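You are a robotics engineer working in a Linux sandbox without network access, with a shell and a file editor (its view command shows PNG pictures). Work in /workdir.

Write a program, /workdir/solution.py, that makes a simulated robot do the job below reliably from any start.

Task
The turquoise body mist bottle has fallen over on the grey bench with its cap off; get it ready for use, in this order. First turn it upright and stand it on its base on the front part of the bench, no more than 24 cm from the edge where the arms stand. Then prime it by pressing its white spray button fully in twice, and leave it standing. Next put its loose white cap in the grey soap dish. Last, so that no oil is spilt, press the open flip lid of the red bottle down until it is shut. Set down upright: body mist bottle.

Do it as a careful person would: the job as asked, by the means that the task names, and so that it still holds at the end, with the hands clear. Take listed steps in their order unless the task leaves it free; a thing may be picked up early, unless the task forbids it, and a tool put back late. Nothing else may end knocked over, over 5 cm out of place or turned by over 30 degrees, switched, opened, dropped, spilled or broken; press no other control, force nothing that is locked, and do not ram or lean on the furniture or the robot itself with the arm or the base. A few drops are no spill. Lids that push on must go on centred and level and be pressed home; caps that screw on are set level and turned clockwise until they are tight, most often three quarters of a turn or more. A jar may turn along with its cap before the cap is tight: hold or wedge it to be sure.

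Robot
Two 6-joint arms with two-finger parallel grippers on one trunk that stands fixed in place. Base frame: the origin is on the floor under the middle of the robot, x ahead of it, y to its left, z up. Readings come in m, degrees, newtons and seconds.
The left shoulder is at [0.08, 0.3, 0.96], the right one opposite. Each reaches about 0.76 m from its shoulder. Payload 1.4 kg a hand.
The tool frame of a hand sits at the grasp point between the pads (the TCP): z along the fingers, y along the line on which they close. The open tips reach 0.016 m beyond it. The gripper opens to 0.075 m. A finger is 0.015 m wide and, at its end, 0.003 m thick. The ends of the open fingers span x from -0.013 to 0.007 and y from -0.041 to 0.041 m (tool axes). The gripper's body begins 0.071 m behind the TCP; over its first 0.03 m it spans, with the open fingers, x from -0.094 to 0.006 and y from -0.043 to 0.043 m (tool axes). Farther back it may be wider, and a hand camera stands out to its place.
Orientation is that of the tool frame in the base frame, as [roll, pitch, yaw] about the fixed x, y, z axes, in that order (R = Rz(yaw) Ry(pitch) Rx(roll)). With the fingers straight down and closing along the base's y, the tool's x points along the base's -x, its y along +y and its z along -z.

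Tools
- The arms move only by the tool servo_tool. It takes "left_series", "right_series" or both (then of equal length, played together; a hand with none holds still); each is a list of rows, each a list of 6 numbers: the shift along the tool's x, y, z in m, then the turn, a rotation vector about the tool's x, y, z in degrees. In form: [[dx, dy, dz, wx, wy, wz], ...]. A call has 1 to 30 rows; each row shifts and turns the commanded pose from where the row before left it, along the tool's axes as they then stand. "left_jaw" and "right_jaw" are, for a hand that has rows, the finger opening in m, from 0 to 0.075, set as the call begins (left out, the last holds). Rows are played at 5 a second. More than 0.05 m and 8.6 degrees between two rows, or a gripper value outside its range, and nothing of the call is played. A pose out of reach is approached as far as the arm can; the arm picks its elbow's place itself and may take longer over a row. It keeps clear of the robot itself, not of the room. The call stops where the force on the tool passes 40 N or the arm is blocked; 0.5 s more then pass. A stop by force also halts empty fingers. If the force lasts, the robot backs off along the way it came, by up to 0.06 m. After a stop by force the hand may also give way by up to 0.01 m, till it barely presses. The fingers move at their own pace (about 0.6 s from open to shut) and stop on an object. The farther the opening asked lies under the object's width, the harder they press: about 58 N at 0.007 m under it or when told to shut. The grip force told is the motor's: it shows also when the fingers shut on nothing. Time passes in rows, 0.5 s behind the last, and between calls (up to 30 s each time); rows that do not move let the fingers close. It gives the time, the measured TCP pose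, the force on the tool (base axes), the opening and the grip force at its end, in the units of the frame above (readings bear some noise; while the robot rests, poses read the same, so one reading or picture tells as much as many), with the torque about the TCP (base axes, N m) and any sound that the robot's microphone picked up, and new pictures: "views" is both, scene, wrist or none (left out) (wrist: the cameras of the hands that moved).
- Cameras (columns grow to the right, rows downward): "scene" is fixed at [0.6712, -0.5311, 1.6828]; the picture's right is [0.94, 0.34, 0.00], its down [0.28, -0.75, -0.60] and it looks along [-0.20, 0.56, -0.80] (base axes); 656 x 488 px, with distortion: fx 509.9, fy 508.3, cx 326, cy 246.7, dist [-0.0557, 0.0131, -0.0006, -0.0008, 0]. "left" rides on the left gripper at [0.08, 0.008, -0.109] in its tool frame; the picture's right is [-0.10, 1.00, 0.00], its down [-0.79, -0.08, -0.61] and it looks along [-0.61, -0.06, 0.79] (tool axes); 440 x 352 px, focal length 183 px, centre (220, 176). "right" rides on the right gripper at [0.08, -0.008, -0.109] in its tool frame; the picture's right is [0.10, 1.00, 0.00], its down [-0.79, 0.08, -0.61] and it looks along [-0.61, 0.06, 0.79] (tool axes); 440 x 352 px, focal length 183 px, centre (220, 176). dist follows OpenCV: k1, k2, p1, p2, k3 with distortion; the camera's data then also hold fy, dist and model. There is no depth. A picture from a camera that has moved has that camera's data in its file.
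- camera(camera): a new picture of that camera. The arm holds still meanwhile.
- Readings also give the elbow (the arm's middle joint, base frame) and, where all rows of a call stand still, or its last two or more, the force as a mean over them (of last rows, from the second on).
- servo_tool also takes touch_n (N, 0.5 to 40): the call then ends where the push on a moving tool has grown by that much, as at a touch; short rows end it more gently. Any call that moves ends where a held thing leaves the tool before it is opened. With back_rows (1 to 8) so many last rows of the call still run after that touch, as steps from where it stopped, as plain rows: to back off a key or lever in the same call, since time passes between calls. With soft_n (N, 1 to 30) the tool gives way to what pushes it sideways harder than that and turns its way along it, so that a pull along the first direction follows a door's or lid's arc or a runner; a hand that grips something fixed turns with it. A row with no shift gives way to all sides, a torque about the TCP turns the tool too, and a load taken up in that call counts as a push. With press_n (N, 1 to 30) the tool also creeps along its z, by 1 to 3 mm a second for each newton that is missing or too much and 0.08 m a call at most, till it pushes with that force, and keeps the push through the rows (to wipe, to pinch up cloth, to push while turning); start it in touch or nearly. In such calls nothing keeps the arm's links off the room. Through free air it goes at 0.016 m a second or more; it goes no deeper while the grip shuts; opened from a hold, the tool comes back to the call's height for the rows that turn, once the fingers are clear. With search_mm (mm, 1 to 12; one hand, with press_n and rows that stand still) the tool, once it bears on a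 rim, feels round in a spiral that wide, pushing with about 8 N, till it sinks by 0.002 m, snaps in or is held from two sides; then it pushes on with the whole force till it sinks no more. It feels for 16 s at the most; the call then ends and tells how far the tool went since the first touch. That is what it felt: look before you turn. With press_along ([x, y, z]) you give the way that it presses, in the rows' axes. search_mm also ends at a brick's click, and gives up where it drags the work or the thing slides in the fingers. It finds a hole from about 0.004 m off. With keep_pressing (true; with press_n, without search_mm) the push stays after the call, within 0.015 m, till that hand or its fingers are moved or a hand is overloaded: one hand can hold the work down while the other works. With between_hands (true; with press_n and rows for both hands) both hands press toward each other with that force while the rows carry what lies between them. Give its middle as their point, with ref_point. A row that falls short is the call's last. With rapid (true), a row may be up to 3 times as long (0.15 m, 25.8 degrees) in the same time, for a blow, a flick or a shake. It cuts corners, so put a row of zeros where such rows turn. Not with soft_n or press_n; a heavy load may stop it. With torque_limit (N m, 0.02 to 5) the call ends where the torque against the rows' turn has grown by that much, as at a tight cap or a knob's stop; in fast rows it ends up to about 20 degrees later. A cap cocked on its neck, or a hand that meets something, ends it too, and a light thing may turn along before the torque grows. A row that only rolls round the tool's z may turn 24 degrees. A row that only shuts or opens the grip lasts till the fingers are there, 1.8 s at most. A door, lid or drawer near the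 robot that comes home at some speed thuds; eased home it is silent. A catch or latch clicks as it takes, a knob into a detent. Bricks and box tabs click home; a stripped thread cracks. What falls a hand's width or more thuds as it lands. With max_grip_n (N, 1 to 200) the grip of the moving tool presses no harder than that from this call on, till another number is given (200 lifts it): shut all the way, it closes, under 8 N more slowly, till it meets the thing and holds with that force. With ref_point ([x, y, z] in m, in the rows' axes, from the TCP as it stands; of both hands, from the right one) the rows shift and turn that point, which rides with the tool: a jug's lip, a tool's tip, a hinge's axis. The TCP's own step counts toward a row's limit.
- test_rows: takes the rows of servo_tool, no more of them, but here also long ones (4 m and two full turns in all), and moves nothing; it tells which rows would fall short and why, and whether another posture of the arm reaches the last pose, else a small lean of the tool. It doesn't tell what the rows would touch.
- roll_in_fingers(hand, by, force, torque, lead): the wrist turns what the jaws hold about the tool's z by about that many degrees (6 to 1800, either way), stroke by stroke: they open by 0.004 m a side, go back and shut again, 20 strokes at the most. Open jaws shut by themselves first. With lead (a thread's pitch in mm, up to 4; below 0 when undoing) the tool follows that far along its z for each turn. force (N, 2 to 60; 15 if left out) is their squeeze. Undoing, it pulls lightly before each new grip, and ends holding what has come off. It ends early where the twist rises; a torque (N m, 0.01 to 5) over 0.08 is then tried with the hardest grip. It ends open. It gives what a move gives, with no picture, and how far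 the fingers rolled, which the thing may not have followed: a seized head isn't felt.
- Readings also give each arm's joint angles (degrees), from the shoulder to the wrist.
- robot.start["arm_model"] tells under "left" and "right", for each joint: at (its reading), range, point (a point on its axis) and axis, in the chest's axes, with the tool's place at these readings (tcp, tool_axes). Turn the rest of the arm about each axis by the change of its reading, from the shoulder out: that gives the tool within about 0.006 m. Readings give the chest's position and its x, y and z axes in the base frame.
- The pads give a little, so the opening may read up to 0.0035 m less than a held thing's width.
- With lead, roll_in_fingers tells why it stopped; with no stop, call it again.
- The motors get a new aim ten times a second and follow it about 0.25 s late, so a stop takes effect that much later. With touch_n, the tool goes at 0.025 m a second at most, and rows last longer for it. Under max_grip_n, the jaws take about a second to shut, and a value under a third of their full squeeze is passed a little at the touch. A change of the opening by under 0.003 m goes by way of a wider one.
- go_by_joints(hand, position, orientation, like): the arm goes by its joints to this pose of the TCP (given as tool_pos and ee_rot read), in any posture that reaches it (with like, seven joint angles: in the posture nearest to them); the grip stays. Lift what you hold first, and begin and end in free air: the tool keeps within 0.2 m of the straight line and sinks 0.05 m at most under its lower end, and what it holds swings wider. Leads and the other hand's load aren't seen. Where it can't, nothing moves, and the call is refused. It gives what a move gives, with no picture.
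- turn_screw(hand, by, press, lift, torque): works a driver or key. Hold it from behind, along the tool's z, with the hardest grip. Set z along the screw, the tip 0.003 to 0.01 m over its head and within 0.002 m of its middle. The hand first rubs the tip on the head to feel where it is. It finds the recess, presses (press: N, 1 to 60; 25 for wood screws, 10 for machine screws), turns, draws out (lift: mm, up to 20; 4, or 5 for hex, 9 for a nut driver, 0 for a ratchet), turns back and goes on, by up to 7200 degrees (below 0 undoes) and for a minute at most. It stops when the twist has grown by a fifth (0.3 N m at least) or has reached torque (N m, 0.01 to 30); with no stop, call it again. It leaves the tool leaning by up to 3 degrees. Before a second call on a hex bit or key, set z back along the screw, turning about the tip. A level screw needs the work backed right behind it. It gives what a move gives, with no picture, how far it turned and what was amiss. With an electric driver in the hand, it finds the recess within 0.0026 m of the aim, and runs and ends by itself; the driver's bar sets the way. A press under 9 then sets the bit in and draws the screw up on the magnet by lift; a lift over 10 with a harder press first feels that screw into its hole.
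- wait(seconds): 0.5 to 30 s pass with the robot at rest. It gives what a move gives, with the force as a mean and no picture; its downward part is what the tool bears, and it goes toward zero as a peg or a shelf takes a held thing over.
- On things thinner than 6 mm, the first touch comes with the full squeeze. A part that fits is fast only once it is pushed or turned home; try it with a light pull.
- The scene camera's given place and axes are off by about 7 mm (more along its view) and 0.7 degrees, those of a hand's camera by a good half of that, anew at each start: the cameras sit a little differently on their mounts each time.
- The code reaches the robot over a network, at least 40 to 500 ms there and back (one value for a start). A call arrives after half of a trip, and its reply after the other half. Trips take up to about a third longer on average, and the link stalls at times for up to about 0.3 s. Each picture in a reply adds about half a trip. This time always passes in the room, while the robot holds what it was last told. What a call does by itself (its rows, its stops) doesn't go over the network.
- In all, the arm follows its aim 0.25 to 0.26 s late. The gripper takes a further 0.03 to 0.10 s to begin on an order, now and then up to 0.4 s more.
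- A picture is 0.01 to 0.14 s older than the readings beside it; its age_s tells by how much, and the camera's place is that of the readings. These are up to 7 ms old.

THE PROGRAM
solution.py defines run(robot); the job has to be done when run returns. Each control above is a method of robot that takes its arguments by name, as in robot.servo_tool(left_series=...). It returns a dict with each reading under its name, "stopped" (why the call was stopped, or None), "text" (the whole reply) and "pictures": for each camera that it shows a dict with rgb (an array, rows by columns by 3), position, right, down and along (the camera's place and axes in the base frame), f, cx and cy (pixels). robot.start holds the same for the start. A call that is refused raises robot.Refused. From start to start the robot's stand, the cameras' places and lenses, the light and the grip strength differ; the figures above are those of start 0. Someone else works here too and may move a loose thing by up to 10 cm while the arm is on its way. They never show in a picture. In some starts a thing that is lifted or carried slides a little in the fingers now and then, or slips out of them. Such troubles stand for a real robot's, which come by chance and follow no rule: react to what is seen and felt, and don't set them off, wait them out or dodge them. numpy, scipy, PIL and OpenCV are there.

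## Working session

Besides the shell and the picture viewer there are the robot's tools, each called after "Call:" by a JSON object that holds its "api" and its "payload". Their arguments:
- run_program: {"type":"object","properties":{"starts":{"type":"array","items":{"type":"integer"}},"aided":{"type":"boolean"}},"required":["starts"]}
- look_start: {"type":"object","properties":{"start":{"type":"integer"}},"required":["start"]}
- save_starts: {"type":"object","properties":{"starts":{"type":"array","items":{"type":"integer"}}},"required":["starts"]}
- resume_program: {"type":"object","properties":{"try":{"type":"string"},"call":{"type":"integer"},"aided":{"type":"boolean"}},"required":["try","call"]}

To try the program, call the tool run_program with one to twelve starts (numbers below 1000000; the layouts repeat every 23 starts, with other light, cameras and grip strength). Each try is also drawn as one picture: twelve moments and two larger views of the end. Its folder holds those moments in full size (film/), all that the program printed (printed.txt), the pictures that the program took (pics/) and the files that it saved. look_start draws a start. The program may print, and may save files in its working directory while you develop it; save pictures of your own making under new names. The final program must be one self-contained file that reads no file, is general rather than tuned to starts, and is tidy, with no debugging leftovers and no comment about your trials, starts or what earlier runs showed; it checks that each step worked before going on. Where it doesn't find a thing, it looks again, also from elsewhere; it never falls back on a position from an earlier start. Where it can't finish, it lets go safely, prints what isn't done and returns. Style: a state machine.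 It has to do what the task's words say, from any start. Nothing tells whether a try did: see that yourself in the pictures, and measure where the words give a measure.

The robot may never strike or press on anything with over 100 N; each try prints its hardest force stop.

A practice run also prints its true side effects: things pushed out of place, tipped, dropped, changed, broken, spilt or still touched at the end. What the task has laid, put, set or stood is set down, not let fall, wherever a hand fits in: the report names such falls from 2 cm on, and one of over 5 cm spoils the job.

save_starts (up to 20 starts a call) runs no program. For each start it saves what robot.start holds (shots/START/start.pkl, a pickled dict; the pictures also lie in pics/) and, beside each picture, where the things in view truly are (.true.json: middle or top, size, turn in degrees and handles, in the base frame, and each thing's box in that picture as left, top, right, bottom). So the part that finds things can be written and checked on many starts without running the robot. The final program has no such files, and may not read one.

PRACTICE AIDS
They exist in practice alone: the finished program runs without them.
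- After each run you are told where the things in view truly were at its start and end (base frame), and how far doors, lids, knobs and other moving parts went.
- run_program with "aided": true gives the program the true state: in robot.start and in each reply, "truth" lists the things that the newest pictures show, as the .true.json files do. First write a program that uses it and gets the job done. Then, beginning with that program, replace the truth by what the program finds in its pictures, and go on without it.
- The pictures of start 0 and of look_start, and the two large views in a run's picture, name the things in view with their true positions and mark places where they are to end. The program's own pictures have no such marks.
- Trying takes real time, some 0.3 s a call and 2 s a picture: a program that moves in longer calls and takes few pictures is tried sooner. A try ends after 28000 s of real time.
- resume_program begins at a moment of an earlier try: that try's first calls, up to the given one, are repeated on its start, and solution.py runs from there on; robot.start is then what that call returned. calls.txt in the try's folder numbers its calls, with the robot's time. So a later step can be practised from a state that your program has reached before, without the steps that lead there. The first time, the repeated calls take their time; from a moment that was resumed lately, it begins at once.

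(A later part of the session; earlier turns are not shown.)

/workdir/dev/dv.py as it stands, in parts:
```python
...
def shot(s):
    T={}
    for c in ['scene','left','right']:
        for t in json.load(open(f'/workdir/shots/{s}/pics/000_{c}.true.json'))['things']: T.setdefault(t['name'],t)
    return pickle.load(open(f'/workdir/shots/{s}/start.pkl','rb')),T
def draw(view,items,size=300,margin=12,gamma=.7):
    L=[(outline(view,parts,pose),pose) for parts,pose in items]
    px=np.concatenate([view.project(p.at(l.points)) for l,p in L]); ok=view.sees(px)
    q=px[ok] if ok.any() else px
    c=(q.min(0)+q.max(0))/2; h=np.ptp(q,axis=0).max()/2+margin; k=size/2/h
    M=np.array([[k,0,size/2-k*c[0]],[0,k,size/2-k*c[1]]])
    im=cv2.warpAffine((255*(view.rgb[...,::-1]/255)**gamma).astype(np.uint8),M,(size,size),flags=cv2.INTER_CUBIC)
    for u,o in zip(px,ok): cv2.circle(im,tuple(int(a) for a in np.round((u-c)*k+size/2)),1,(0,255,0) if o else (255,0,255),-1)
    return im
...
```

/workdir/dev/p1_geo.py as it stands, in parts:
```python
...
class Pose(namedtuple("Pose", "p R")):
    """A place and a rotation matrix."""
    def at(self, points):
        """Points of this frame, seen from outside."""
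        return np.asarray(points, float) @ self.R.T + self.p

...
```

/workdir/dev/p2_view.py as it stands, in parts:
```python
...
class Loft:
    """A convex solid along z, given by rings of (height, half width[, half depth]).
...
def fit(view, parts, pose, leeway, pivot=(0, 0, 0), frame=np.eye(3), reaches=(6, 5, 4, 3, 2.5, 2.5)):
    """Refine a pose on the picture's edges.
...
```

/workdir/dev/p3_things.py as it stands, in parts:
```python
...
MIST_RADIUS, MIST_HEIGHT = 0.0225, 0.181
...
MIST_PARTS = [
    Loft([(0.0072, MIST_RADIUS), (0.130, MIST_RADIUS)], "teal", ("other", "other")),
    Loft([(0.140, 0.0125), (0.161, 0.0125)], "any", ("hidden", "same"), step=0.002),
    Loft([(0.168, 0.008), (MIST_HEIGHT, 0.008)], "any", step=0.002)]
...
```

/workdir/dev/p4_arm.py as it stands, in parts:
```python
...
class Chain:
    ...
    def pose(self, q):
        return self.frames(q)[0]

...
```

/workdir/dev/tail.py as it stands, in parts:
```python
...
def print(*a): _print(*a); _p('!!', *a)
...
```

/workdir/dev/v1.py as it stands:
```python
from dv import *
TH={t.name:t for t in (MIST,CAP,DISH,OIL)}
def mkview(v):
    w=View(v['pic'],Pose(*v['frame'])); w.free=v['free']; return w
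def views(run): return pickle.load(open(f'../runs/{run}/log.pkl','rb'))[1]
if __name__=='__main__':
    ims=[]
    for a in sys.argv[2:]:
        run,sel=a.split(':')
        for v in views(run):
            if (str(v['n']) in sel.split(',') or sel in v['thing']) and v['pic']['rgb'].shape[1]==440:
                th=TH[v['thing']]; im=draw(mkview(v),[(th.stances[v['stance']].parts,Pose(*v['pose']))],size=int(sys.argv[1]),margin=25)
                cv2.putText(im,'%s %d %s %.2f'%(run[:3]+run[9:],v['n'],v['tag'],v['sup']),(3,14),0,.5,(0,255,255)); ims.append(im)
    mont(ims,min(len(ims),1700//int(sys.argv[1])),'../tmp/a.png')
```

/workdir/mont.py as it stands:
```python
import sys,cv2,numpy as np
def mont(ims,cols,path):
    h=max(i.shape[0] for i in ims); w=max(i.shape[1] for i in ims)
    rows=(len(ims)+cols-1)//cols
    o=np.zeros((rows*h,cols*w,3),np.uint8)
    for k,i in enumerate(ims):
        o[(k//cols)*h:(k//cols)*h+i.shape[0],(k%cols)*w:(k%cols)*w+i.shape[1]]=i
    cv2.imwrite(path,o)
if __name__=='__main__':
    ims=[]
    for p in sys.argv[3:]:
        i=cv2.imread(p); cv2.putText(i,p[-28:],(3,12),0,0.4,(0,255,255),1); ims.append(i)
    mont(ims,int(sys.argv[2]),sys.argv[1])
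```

View /workdir/tmp/a.png

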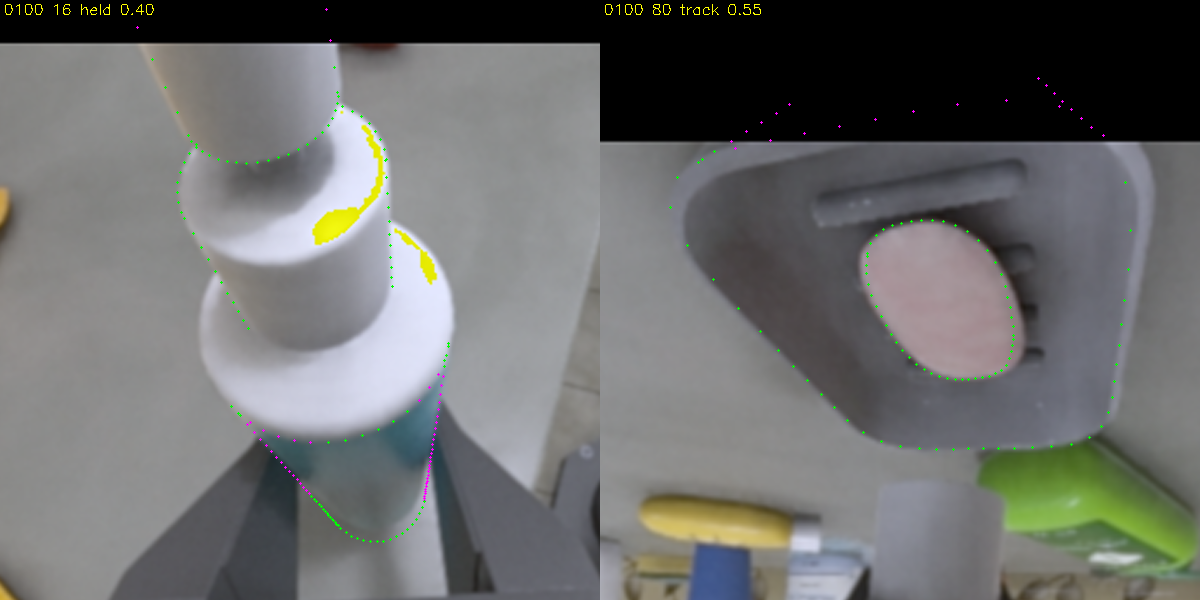

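```bash
cd /workdir/dev && sed -i 's/(255\*(view.rgb\[...,::-1\]\/255)\*\*gamma)/(255*np.clip(view.rgb[...,::-1]\/255,0,1)**gamma)/' dv.py && cat > v2.py <<'E'
from v1 import *
ims=[]
for run,n in (('010_start0',3),('010_start0',6),('010_start0',31),('010_start2',3)):
    for v in views(run):
        if v['n']==n:
            w=mkview(v); pose=Pose(*v['pose'])
            top=[Loft([(0.130,.0225),(0.134,.021),(0.138,.0165)],'any',('hidden','same'),step=.001)]+MIST_PARTS[1:]
            ims.append(draw(w,[(top,pose)],size=420,margin=8,gamma=1))
mont(ims,4,'../tmp/a.png')
E
python3 v2.py; cat c2.py | head -60
```

```text
from dv import *
from scipy.spatial import cKDTree
P=dict(l0=.006,l1=.124,lr=.0225,s1=.128,c0=.140,cr=.0115,c1=.162,b0=.167,br=.0078,b1=.181,
 ra0=.024,rb0=.014,ra1=.028,rb1=.016,ra2=.031,rb2=.017,ra3=.031,rb3=.017,ra4=.029,rb4=.0165,ra5=.0245,rb5=.0155,ra6=.023,rb6=.015,rp=.025,
 la=.023,lb=.0155,lt=.012,lp=.023,cap=.0162,caph=.049,da=.0625,db=.045,dp=.05,da0=.05,db0=.033,sa=.031,sb=.017,sp=.025,sz=.014)
FIX=['lr','b1','caph']
if os.path.exists('shape.json'): P.update(json.load(open('shape.json')))
def build(P,T):
    g=lambda n:true_pose(T,n); parts=[]
    m=g('body mist bottle')
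    parts+=[Loft([(P['l0'],P['lr']),(P['l1'],P['lr'])],'teal',('other','other'),pose=m),
      Loft([(P['c0'],P['cr']),(P['c1'],P['cr'])],'any',('hidden','same'),pose=m,step=.002),
      Loft([(P['b0'],P['br']),(P['b1'],P['br'])],'any',pose=m,step=.002)]
    r=g('hair oil bottle')
    parts+=[Loft([(z,P['ra%d'%i],P['rb%d'%i]) for i,z in enumerate([0.001,.04,.09,.12,.138,.153,.163])],'red',power=P['rp']*100,pose=r)]
    hinge=r@Pose(np.array([0,.016,.164]),rot([-np.radians(60),0,0]))@Pose(np.array([0,-.016,0]),np.eye(3))
    parts+=[Loft([(0,P['la'],P['lb']),(P['lt'],P['la'],P['lb'])],'red',power=P['lp']*100,pose=hinge)]
    parts+=[Loft([(0,P['cap']),(P['caph'],P['cap'])],'any',('same','light'),pose=g('spray cap'))]
    parts+=[Loft([(0.002,P['da0'],P['db0']),(.024,P['da'],P['db'])],'any',('hidden','any'),power=P['dp']*100,pose=g('soap dish'))]
    s=g('soap sliver'); s=Pose(np.r_[s.p[:2],.85],s.R)
    parts+=[Loft([(P['sz']-.001,P['sa'],P['sb']),(P['sz']+.001,P['sa'],P['sb'])],'pink',power=P['sp']*100,pose=s)]
    return parts
def grip_hidden(tool,gap):
    H=[]
    for s in(-1,1):
        H.append(tool.at([(x,s*(gap/2+y),z) for x,y,z in[(.007,0,.018),(-.013,0,.018),(.007,.004,.018),(.007,.036,-.06),(.007,0,-.07),(-.09,0,-.07),(-.09,.03,-.07)]]))
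    H.append(tool.at(grid((.008,-.09),(-.055,.055),(-.062,-.14))))
    return H
D=[]
for s in range(0,40,2):
    st,T=shot(s); D.append([View(st['pictures']['scene']),T,ORIGIN,(.007,)*3+(.7,)*3,f's{s}',None])
for run,s,sel in(('003_start0',0,range(99)),('004_start0',0,[0,1,8,9,10,11]),('007_start1',1,[0,1,2,10,11,12])):
    T0=shot(s)[1]; k=-1
    for tag,side,p,R,r in pickle.load(open(f'../runs/{run}/log.pkl','rb')):
        if side in r.get('pictures',{}):
            k+=1
            if k not in sel: continue
            T=dict(T0);T.update({t['name']:t for t in r['truth']})
            tool=Pose(np.array(r[side+'_tool_pos']),Rotation.from_euler('xyz',r[side+'_ee_rot'],degrees=True).as_matrix())
            D.append([View(r['pictures'][side],hidden=grip_hidden(tool,r[side+'_finger_gap'])),T,ORIGIN,(.01,)*3+(4,)*3,f'{run[:3]} {side} {k}',tool])
for d in D:
    v,T,pose,lee,n,tool=d; parts=build(P,T); piv=v.frame.p if tool is None else tool.p
    C=[]
    for w in (grid([0],[0],[0]) if tool is None else grid([-3,0,3],[-3,0,3],[0])):
        Rw=rot(np.radians(w)@v.frame.R.T)
        C+=best_shifts(v,parts,Pose(piv-Rw@piv,Rw),grid(span(.024,.003),span(.024,.003),[0] if tool is None else [-.008,0,.008])@v.frame.R.T,width=2.5)
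    d[2]=max(C,key=lambda c:c[0])[1]
keys=[k for k in P if k not in FIX]; P0=dict(P)
for it in range(4):
    H=np.eye(len(keys))/.01**2; gv=np.array([(P0[k]-P[k]) for k in keys])/.01**2; cache={}
    for d in D:
        v,T,pose,lee,n,tool=d; parts=build(P,T); piv=v.frame.p if tool is None else tool.p
        f=fit(v,parts,pose,lee,pivot=piv,reaches=(6,5,4,3) if it==0 else (3,2.5)); d[2]=pose=f.pose
        l=outline(v,parts,pose); px=v.project(pose.at(l.points)); o,w=match_edges(v,l,px,3); w=w/(1+(o/1.)**2)**2
        Jp=np.stack([np.sum((v.project(pose.at(l.points+1e-4*e))-px)*l.normals,1)/1e-4 for e in np.eye(3)]+[np.sum((v.project(pose.at(l.points+1e-4*np.cross(e,l.points-piv)))-px)*l.normals,1)/1e-4 for e in np.eye(3)],1)
        Js=[]; eye=pose.local(v.frame.p)
        base=[np.concatenate([g[0] for g in p.edges(eye)]) for p in parts]; allb=np.concatenate(base); idx=cKDTree(allb).query(l.points)[1]
        for k in keys:
            Q=dict(P);Q[k]+=2e-5; key=(json.dumps(T['body mist bottle']['centre']+T['spray cap']['centre']),k)
            if key not in cache: cache[key]=build(Q,T)
```

View /workdir/tmp/a.png

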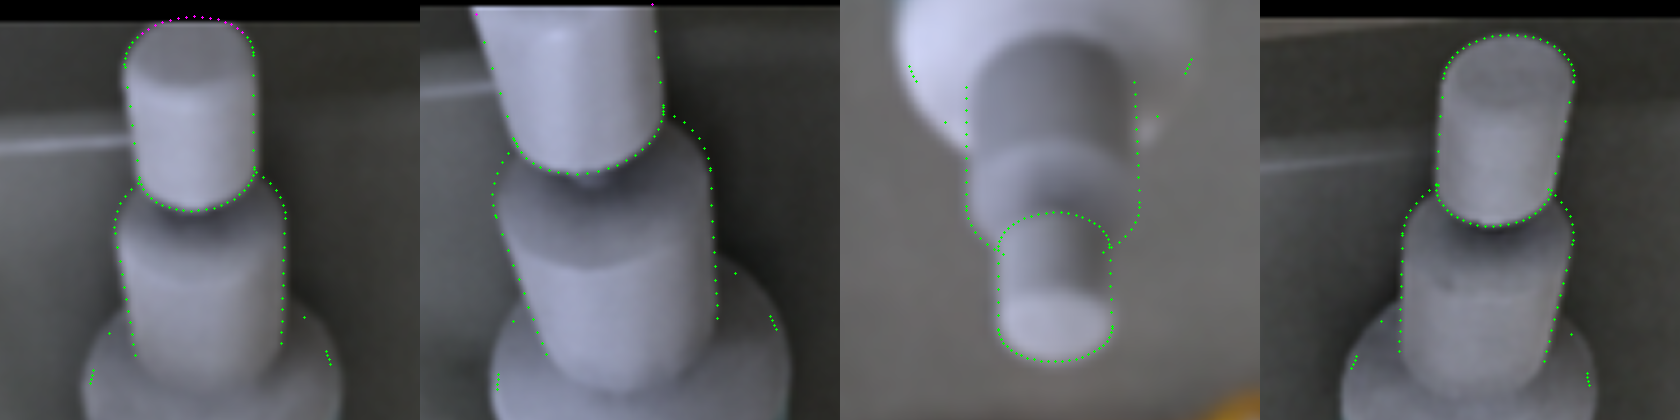

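```bash
cd /workdir/dev && cat > v2.py <<'E'
from v1 import *
V=[v for run in ('010_start0','010_start1','010_start2') for v in views(run) if 'mist' in v['thing'] and v['pic']['rgb'].shape[1]==440]
print(len(V))
def parts(z,r,cr=.0125,br=.008,c1=.161,b0=.168,l1=.130):
    return [Loft([(0.0072, MIST_RADIUS), (l1, MIST_RADIUS)], "teal", ("other", "other")),
    Loft([(l1,.0225),(z,r)],'any',('hidden','same'),step=.002),
    Loft([(0.140, cr), (c1, cr)], "any", ("hidden", "same"), step=0.002),
    Loft([(b0, br), (MIST_HEIGHT, br)], "any", step=0.002)]
W=[mkview(v) for v in V]
def score(**k):
    P=parts(**k); return np.array([fit(w,P,Pose(*v['pose']),(.005,)*3+(2,2,.1),(0,0,.09),Pose(*v['pose']).R,(4,3,2.5,2.5)).support for w,v in zip(W,V)])
print([v['tag'] for v in V]); print(np.array([v['sup'] for v in V]).round(2))
base=dict(z=.135,r=.022)
for k,vals in (('z',(.133,.135,.137,.139)),('r',(.021,.022,.0225)),('cr',(.012,.0125,.013)),('br',(.0078,.008,.0083)),('c1',(.160,.161,.162)),('b0',(.167,.168,.169)),('l1',(.128,.129,.130,.131))):
    S=[score(**{**base,k:x}) for x in vals]; print(k,[(x,round(s.mean(),3)) for x,s in zip(vals,S)]); base[k]=vals[int(np.argmax([s.mean() for s in S]))]
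print(base,score(**base).round(2))
E
OMP_NUM_THREADS=1 python3 v2.py
```

```text
19
['track', 'track', 'held', 'track', 'track', 'track', 'track', 'track', 'held', 'track', 'track', 'track', 'track', 'track', 'held', 'track', 'search', 'track', 'track']
[0.78 0.65 0.4  0.66 0.66 0.65 0.84 0.65 0.62 0.72 0.7  0.69 0.81 0.67 0.28 0.48 0.68 0.7  0.66]
z [(0.133, np.float64(0.616)), (0.135, np.float64(0.644)), (0.137, np.float64(0.635)), (0.139, np.float64(0.613))]
r [(0.021, np.float64(0.613)), (0.022, np.float64(0.644)), (0.0225, np.float64(0.649))]
cr [(0.012, np.float64(0.644)), (0.0125, np.float64(0.649)), (0.013, np.float64(0.616))]
br [(0.0078, np.float64(0.647)), (0.008, np.float64(0.649)), (0.0083, np.float64(0.649))]
c1 [(0.16, np.float64(0.653)), (0.161, np.float64(0.649)), (0.162, np.float64(0.636))]
b0 [(0.167, np.float64(0.626)), (0.168, np.float64(0.653)), (0.169, np.float64(0.648))]
l1 [(0.128, np.float64(0.618)), (0.129, np.float64(0.645)), (0.13, np.float64(0.653)), (0.131, np.float64(0.649))]
{'z': 0.135, 'r': 0.0225, 'cr': 0.0125, 'br': 0.008, 'c1': 0.16, 'b0': 0.168, 'l1': 0.13} [0.78 0.67 0.44 0.66 0.65 0.66 0.83 0.68 0.6  0.73 0.7  0.69 0.82 0.69 0.33 0.43 0.68 0.7  0.67]
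```

```bash
cd /workdir/dev && cat > v3.py <<'E'
from v1 import *
V=[v for run in ('010_start0','010_start1','010_start2') for v in views(run) if 'mist' in v['thing'] and v['pic']['rgb'].shape[1]==440 and (v['tag']=='held' or v['sup']<.5)]
P=[Loft([(0.001, MIST_RADIUS), (.135, MIST_RADIUS)], "any"),
    Loft([(0.140, .0125), (.1605, .0125)], "any", ("hidden", "same"), step=0.002),
    Loft([(.168, .008), (MIST_HEIGHT, .008)], "any", step=0.002)]
ims=[]
for v in V:
    w=mkview(v); f=fit(w,P,Pose(*v['pose']),(.005,)*3+(3,3,.1),(0,0,.09),Pose(*v['pose']).R)
    im=draw(w,[(P,f.pose)],size=420,margin=30); print(v['n'],v['sup'],f.support,f.seen); ims.append(im)
mont(ims,4,'../tmp/a.png')
E
OMP_NUM_THREADS=1 python3 v3.py
```

```text
16 0.39894366176081053 0.5459548112317169 0.6341463414634146
17 0.6168624056913214 0.5804174188381251 0.6601941747572816
16 0.28493647704502245 0.5612458641825465 0.6617647058823529
35 0.47743958980708173 0.4747417508000031 0.8851674641148325
```

View /workdir/tmp/a.png

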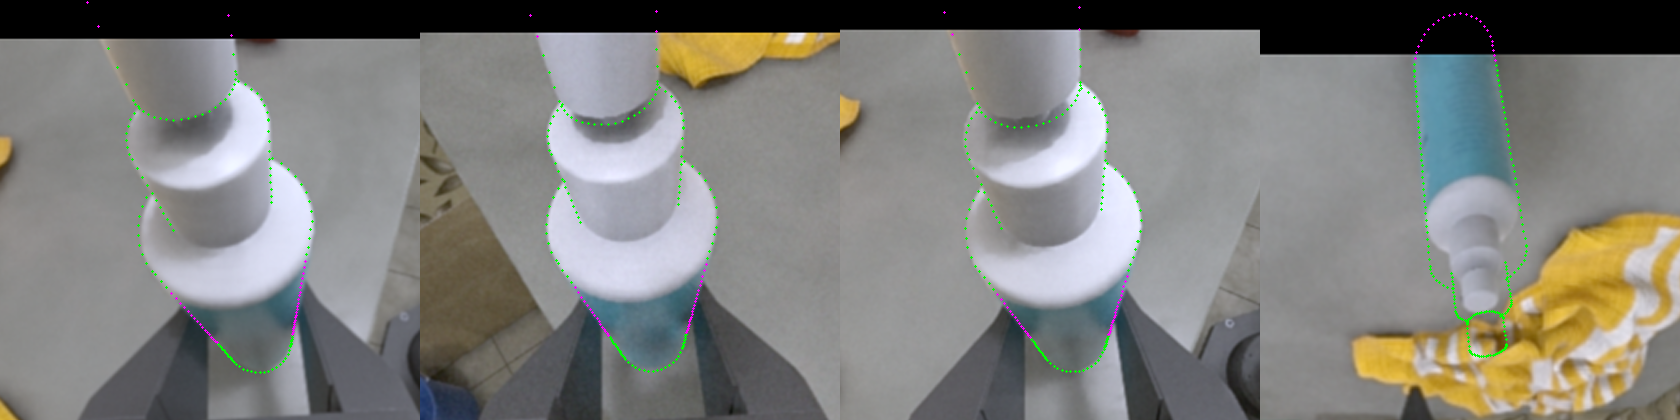

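```bash
cd /workdir/dev && cat > v4.py <<'E'
from v1 import *
for s in range(0,40):
    st,T=shot(s); p=st['pictures']['scene']
    if s<24: print(s,np.round(p['position'],2),np.round(p['along'],2),round(p['f']),p['rgb'].shape[:2],T.get('spray cap',{}).get('centre'))
print(T['soap dish']); print(T['soap sliver']); print(T['spray cap']); print(list(T))
V=[v for run in ('010_start0','010_start1','010_start2') for v in views(run) if 'dish' in v['thing'] and v['pic']['rgb'].shape[1]==440]
print(len(V))
def sp(a=.031,b=.017,pw=2.6): return [Loft([(0.0125,a,b),(0.0135,a,b)],'pink',power=pw)]
ims=[]
for v in V:
    w=mkview(v); pose=Pose(*v['pose'])
    for pw in (2,2.2,2.4,2.6):
      for b in (.0165,.017,.0175,.018):
        f=fit(w,sp(b=b,pw=pw),pose,(.01,.01,.012,1,1,10),(0,0,.013)); print(pw,b,round(f.support,3),f.pose.at([0,0,.013]).round(4),end=' | ')
      print()
E
OMP_NUM_THREADS=1 python3 v4.py
```

```text
0 [ 0.67 -0.53  1.68] [-0.2   0.56 -0.8 ] 510 (488, 656) [0.57, -0.16, 0.874]
1 [ 0.96 -0.6   1.52] [-0.46  0.65 -0.61] 585 (488, 656) [0.62, -0.11, 0.874]
2 [ 0.62 -0.7   1.5 ] [-0.15  0.8  -0.58] 536 (488, 656) [0.57, -0.11, 0.874]
3 [ 0.96 -0.32  1.7 ] [-0.49  0.34 -0.8 ] 513 (488, 656) [0.57, -0.16, 0.874]
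4 [ 0.79 -0.64  1.58] [-0.28  0.7  -0.66] 561 (488, 656) [0.62, -0.11, 0.874]
5 [1.02 0.24 1.68] [-0.6  -0.25 -0.76] 619 (488, 656) [0.57, -0.11, 0.874]
6 [1.09 0.28 1.6 ] [-0.66 -0.34 -0.66] 619 (488, 656) [0.57, -0.16, 0.874]
7 [ 0.85 -0.49  1.7 ] [-0.34  0.53 -0.77] 545 (488, 656) [0.62, -0.11, 0.874]
8 [ 0.66 -0.66  1.55] [-0.19  0.74 -0.64] 545 (488, 656) [0.57, -0.11, 0.874]
9 [ 0.74 -0.46  1.72] [-0.29  0.47 -0.83] 506 (488, 656) [0.57, -0.16, 0.874]
10 [ 0.75 -0.66  1.57] [-0.23  0.72 -0.65] 558 (488, 656) [0.62, -0.11, 0.874]
11 [ 0.53 -0.63  1.6 ] [-0.04  0.72 -0.69] 542 (488, 656) [0.57, -0.11, 0.874]
12 [ 0.64 -0.62  1.6 ] [-0.17  0.67 -0.73] 518 (488, 656) [0.57, -0.16, 0.874]
13 [ 0.67 -0.72  1.5 ] [-0.14  0.81 -0.57] 548 (488, 656) [0.62, -0.11, 0.874]
14 [ 0.59 -0.68  1.52] [-0.1   0.78 -0.61] 539 (488, 656) [0.57, -0.11, 0.874]
15 [ 0.75 -0.65  1.52] [-0.31  0.7  -0.65] 530 (488, 656) [0.57, -0.16, 0.874]
16 [ 0.94 -0.33  1.76] [-0.41  0.36 -0.83] 533 (488, 656) [0.62, -0.11, 0.874]
17 [0.99 0.14 1.74] [-0.56 -0.14 -0.82] 619 (488, 656) [0.57, -0.11, 0.874]
18 [0.86 0.41 1.7 ] [-0.41 -0.45 -0.79] 607 (488, 656) [0.57, -0.16, 0.874]
19 [ 0.13 -0.75  1.89] [ 0.32  0.6  -0.74] 619 (488, 656) [0.62, -0.11, 0.874]
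20 [ 0.85 -0.48  1.66] [-0.4   0.53 -0.75] 541 (488, 656) [0.57, -0.11, 0.874]
21 [ 1.06 -0.67  1.87] [-0.45  0.54 -0.71] 619 (488, 656) [0.57, -0.11, 0.874]
22 [ 0.77 -0.4   1.75] [-0.32  0.45 -0.84] 534 (488, 656) [0.57, -0.11, 0.874]
23 [0.89 0.46 1.65] [-0.45 -0.5  -0.74] 599 (488, 656) [0.57, -0.16, 0.874]
{'name': 'soap dish', 'centre': [0.72, -0.2, 0.862], 'size': [0.125, 0.09, 0.024], 'yaw': -180.0, 'tilt': 0, 'foot_top_z': [0.85, 0.874], 'box': [425, 350, 514, 418]}
{'name': 'soap sliver', 'centre': [0.72, -0.2, 0.863], 'size': [0.062, 0.034, 0.006], 'yaw': -174.0, 'tilt': 0, 'foot_top_z': [0.859, 0.866], 'box': [449, 373, 487, 399]}
{'name': 'spray cap', 'centre': [0.62, -0.11, 0.874], 'size': [0.033, 0.032, 0.049], 'yaw': -180.0, 'tilt': 0, 'foot_top_z': [0.85, 0.899], 'box': [374, 336, 397, 369]}
['body mist bottle', 'bench front', 'body mist spray button', 'spray cap', 'soap dish', 'hair oil flip lid', 'soap sliver', 'hair oil bottle']
4
2 0.0165 0.39 [ 0.6742 -0.2603  0.8535] | 2 0.017 0.37 [ 0.6666 -0.2544  0.8597] | 2 0.0175 0.409 [ 0.6685 -0.2551  0.8583] | 2 0.018 0.519 [ 0.6669 -0.2559  0.8578] | 
2.2 0.0165 0.421 [ 0.6748 -0.2599  0.8531] | 2.2 0.017 0.497 [ 0.6648 -0.2553  0.8597] | 2.2 0.0175 0.539 [ 0.6673 -0.2559  0.858 ] | 2.2 0.018 0.569 [ 0.6697 -0.2565  0.8562] | 
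2.4 0.0165 0.471 [ 0.6773 -0.26    0.8519] | 2.4 0.017 0.458 [ 0.6678 -0.2565  0.8573] | 2.4 0.0175 0.566 [ 0.6698 -0.2564  0.8565] | 2.4 0.018 0.612 [ 0.6719 -0.2569  0.855 ] | 
2.6 0.0165 0.481 [ 0.6773 -0.2598  0.8518] | 2.6 0.017 0.443 [ 0.6731 -0.2582  0.854 ] | 2.6 0.0175 0.575 [ 0.6724 -0.2572  0.8547] | 2.6 0.018 0.654 [ 0.6743 -0.2574  0.8536] | 
2 0.0165 0.468 [ 0.6678 -0.2014  0.876 ] | 2 0.017 0.495 [ 0.6683 -0.2018  0.8755] | 2 0.0175 0.506 [ 0.6697 -0.202   0.8746] | 2 0.018 0.513 [ 0.6711 -0.2022  0.8737] | 
2.2 0.0165 0.487 [ 0.6698 -0.2011  0.8746] | 2.2 0.017 0.584 [ 0.6648 -0.202   0.8769] | 2.2 0.0175 0.61 [ 0.6673 -0.2022  0.8755] | 2.2 0.018 0.623 [ 0.6696 -0.2024  0.8742] | 
2.4 0.0165 0.552 [ 0.6626 -0.2019  0.8779] | 2.4 0.017 0.636 [ 0.666  -0.202   0.8764] | 2.4 0.0175 0.661 [ 0.6688 -0.2022  0.8749] | 2.4 0.018 0.669 [ 0.6715 -0.2024  0.8734] | 
2.6 0.0165 0.61 [ 0.6651 -0.2018  0.8771] | 2.6 0.017 0.658 [ 0.6673 -0.202   0.8759] | 2.6 0.0175 0.673 [ 0.6701 -0.2022  0.8743] | 2.6 0.018 0.68 [ 0.6731 -0.2024  0.8727] | 
2 0.0165 0.263 [ 0.6786 -0.2003  0.8659] | 2 0.017 0.265 [ 0.6772 -0.201   0.8665] | 2 0.0175 0.273 [ 0.6796 -0.2013  0.8652] | 2 0.018 0.278 [ 0.6817 -0.2016  0.864 ] | 
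2.2 0.0165 0.287 [ 0.6814 -0.2001  0.8648] | 2.2 0.017 0.309 [ 0.6785 -0.2009  0.8666] | 2.2 0.0175 0.314 [ 0.6819 -0.2012  0.8642] | 2.2 0.018 0.313 [ 0.6845 -0.2014  0.8626] | 
2.4 0.0165 0.327 [ 0.6768 -0.2006  0.8679] | 2.4 0.017 0.331 [ 0.6799 -0.2009  0.8658] | 2.4 0.0175 0.333 [ 0.6833 -0.2012  0.8635] | 2.4 0.018 0.582 [ 0.669  -0.2024  0.8748] | 
2.6 0.0165 0.659 [ 0.6618 -0.2019  0.8789] | 2.6 0.017 0.653 [ 0.6646 -0.2021  0.8774] | 2.6 0.0175 0.625 [ 0.6674 -0.2022  0.8758] | 2.6 0.018 0.582 [ 0.6703 -0.2024  0.8741] | 
2 0.0165 0.782 [ 0.6668 -0.201   0.8682] | 2 0.017 0.795 [ 0.6668 -0.2013  0.8682] | 2 0.0175 0.808 [ 0.667  -0.2016  0.8681] | 2 0.018 0.817 [ 0.6671 -0.202   0.868 ] | 
2.2 0.0165 0.809 [ 0.6671 -0.2016  0.8682] | 2.2 0.017 0.818 [ 0.6671 -0.2018  0.8681] | 2.2 0.0175 0.824 [ 0.6673 -0.2022  0.868 ] | 2.2 0.018 0.829 [ 0.6674 -0.2026  0.8679] | 
2.4 0.0165 0.818 [ 0.6673 -0.202   0.868 ] | 2.4 0.017 0.826 [ 0.6674 -0.2024  0.8679] | 2.4 0.0175 0.832 [ 0.668  -0.203   0.8676] | 2.4 0.018 0.834 [ 0.6682 -0.2035  0.8674] | 
2.6 0.0165 0.825 [ 0.6679 -0.2027  0.8677] | 2.6 0.017 0.829 [ 0.6682 -0.2031  0.8675] | 2.6 0.0175 0.834 [ 0.6685 -0.2038  0.8672] | 2.6 0.018 0.832 [ 0.6689 -0.2042  0.867 ] | 
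```

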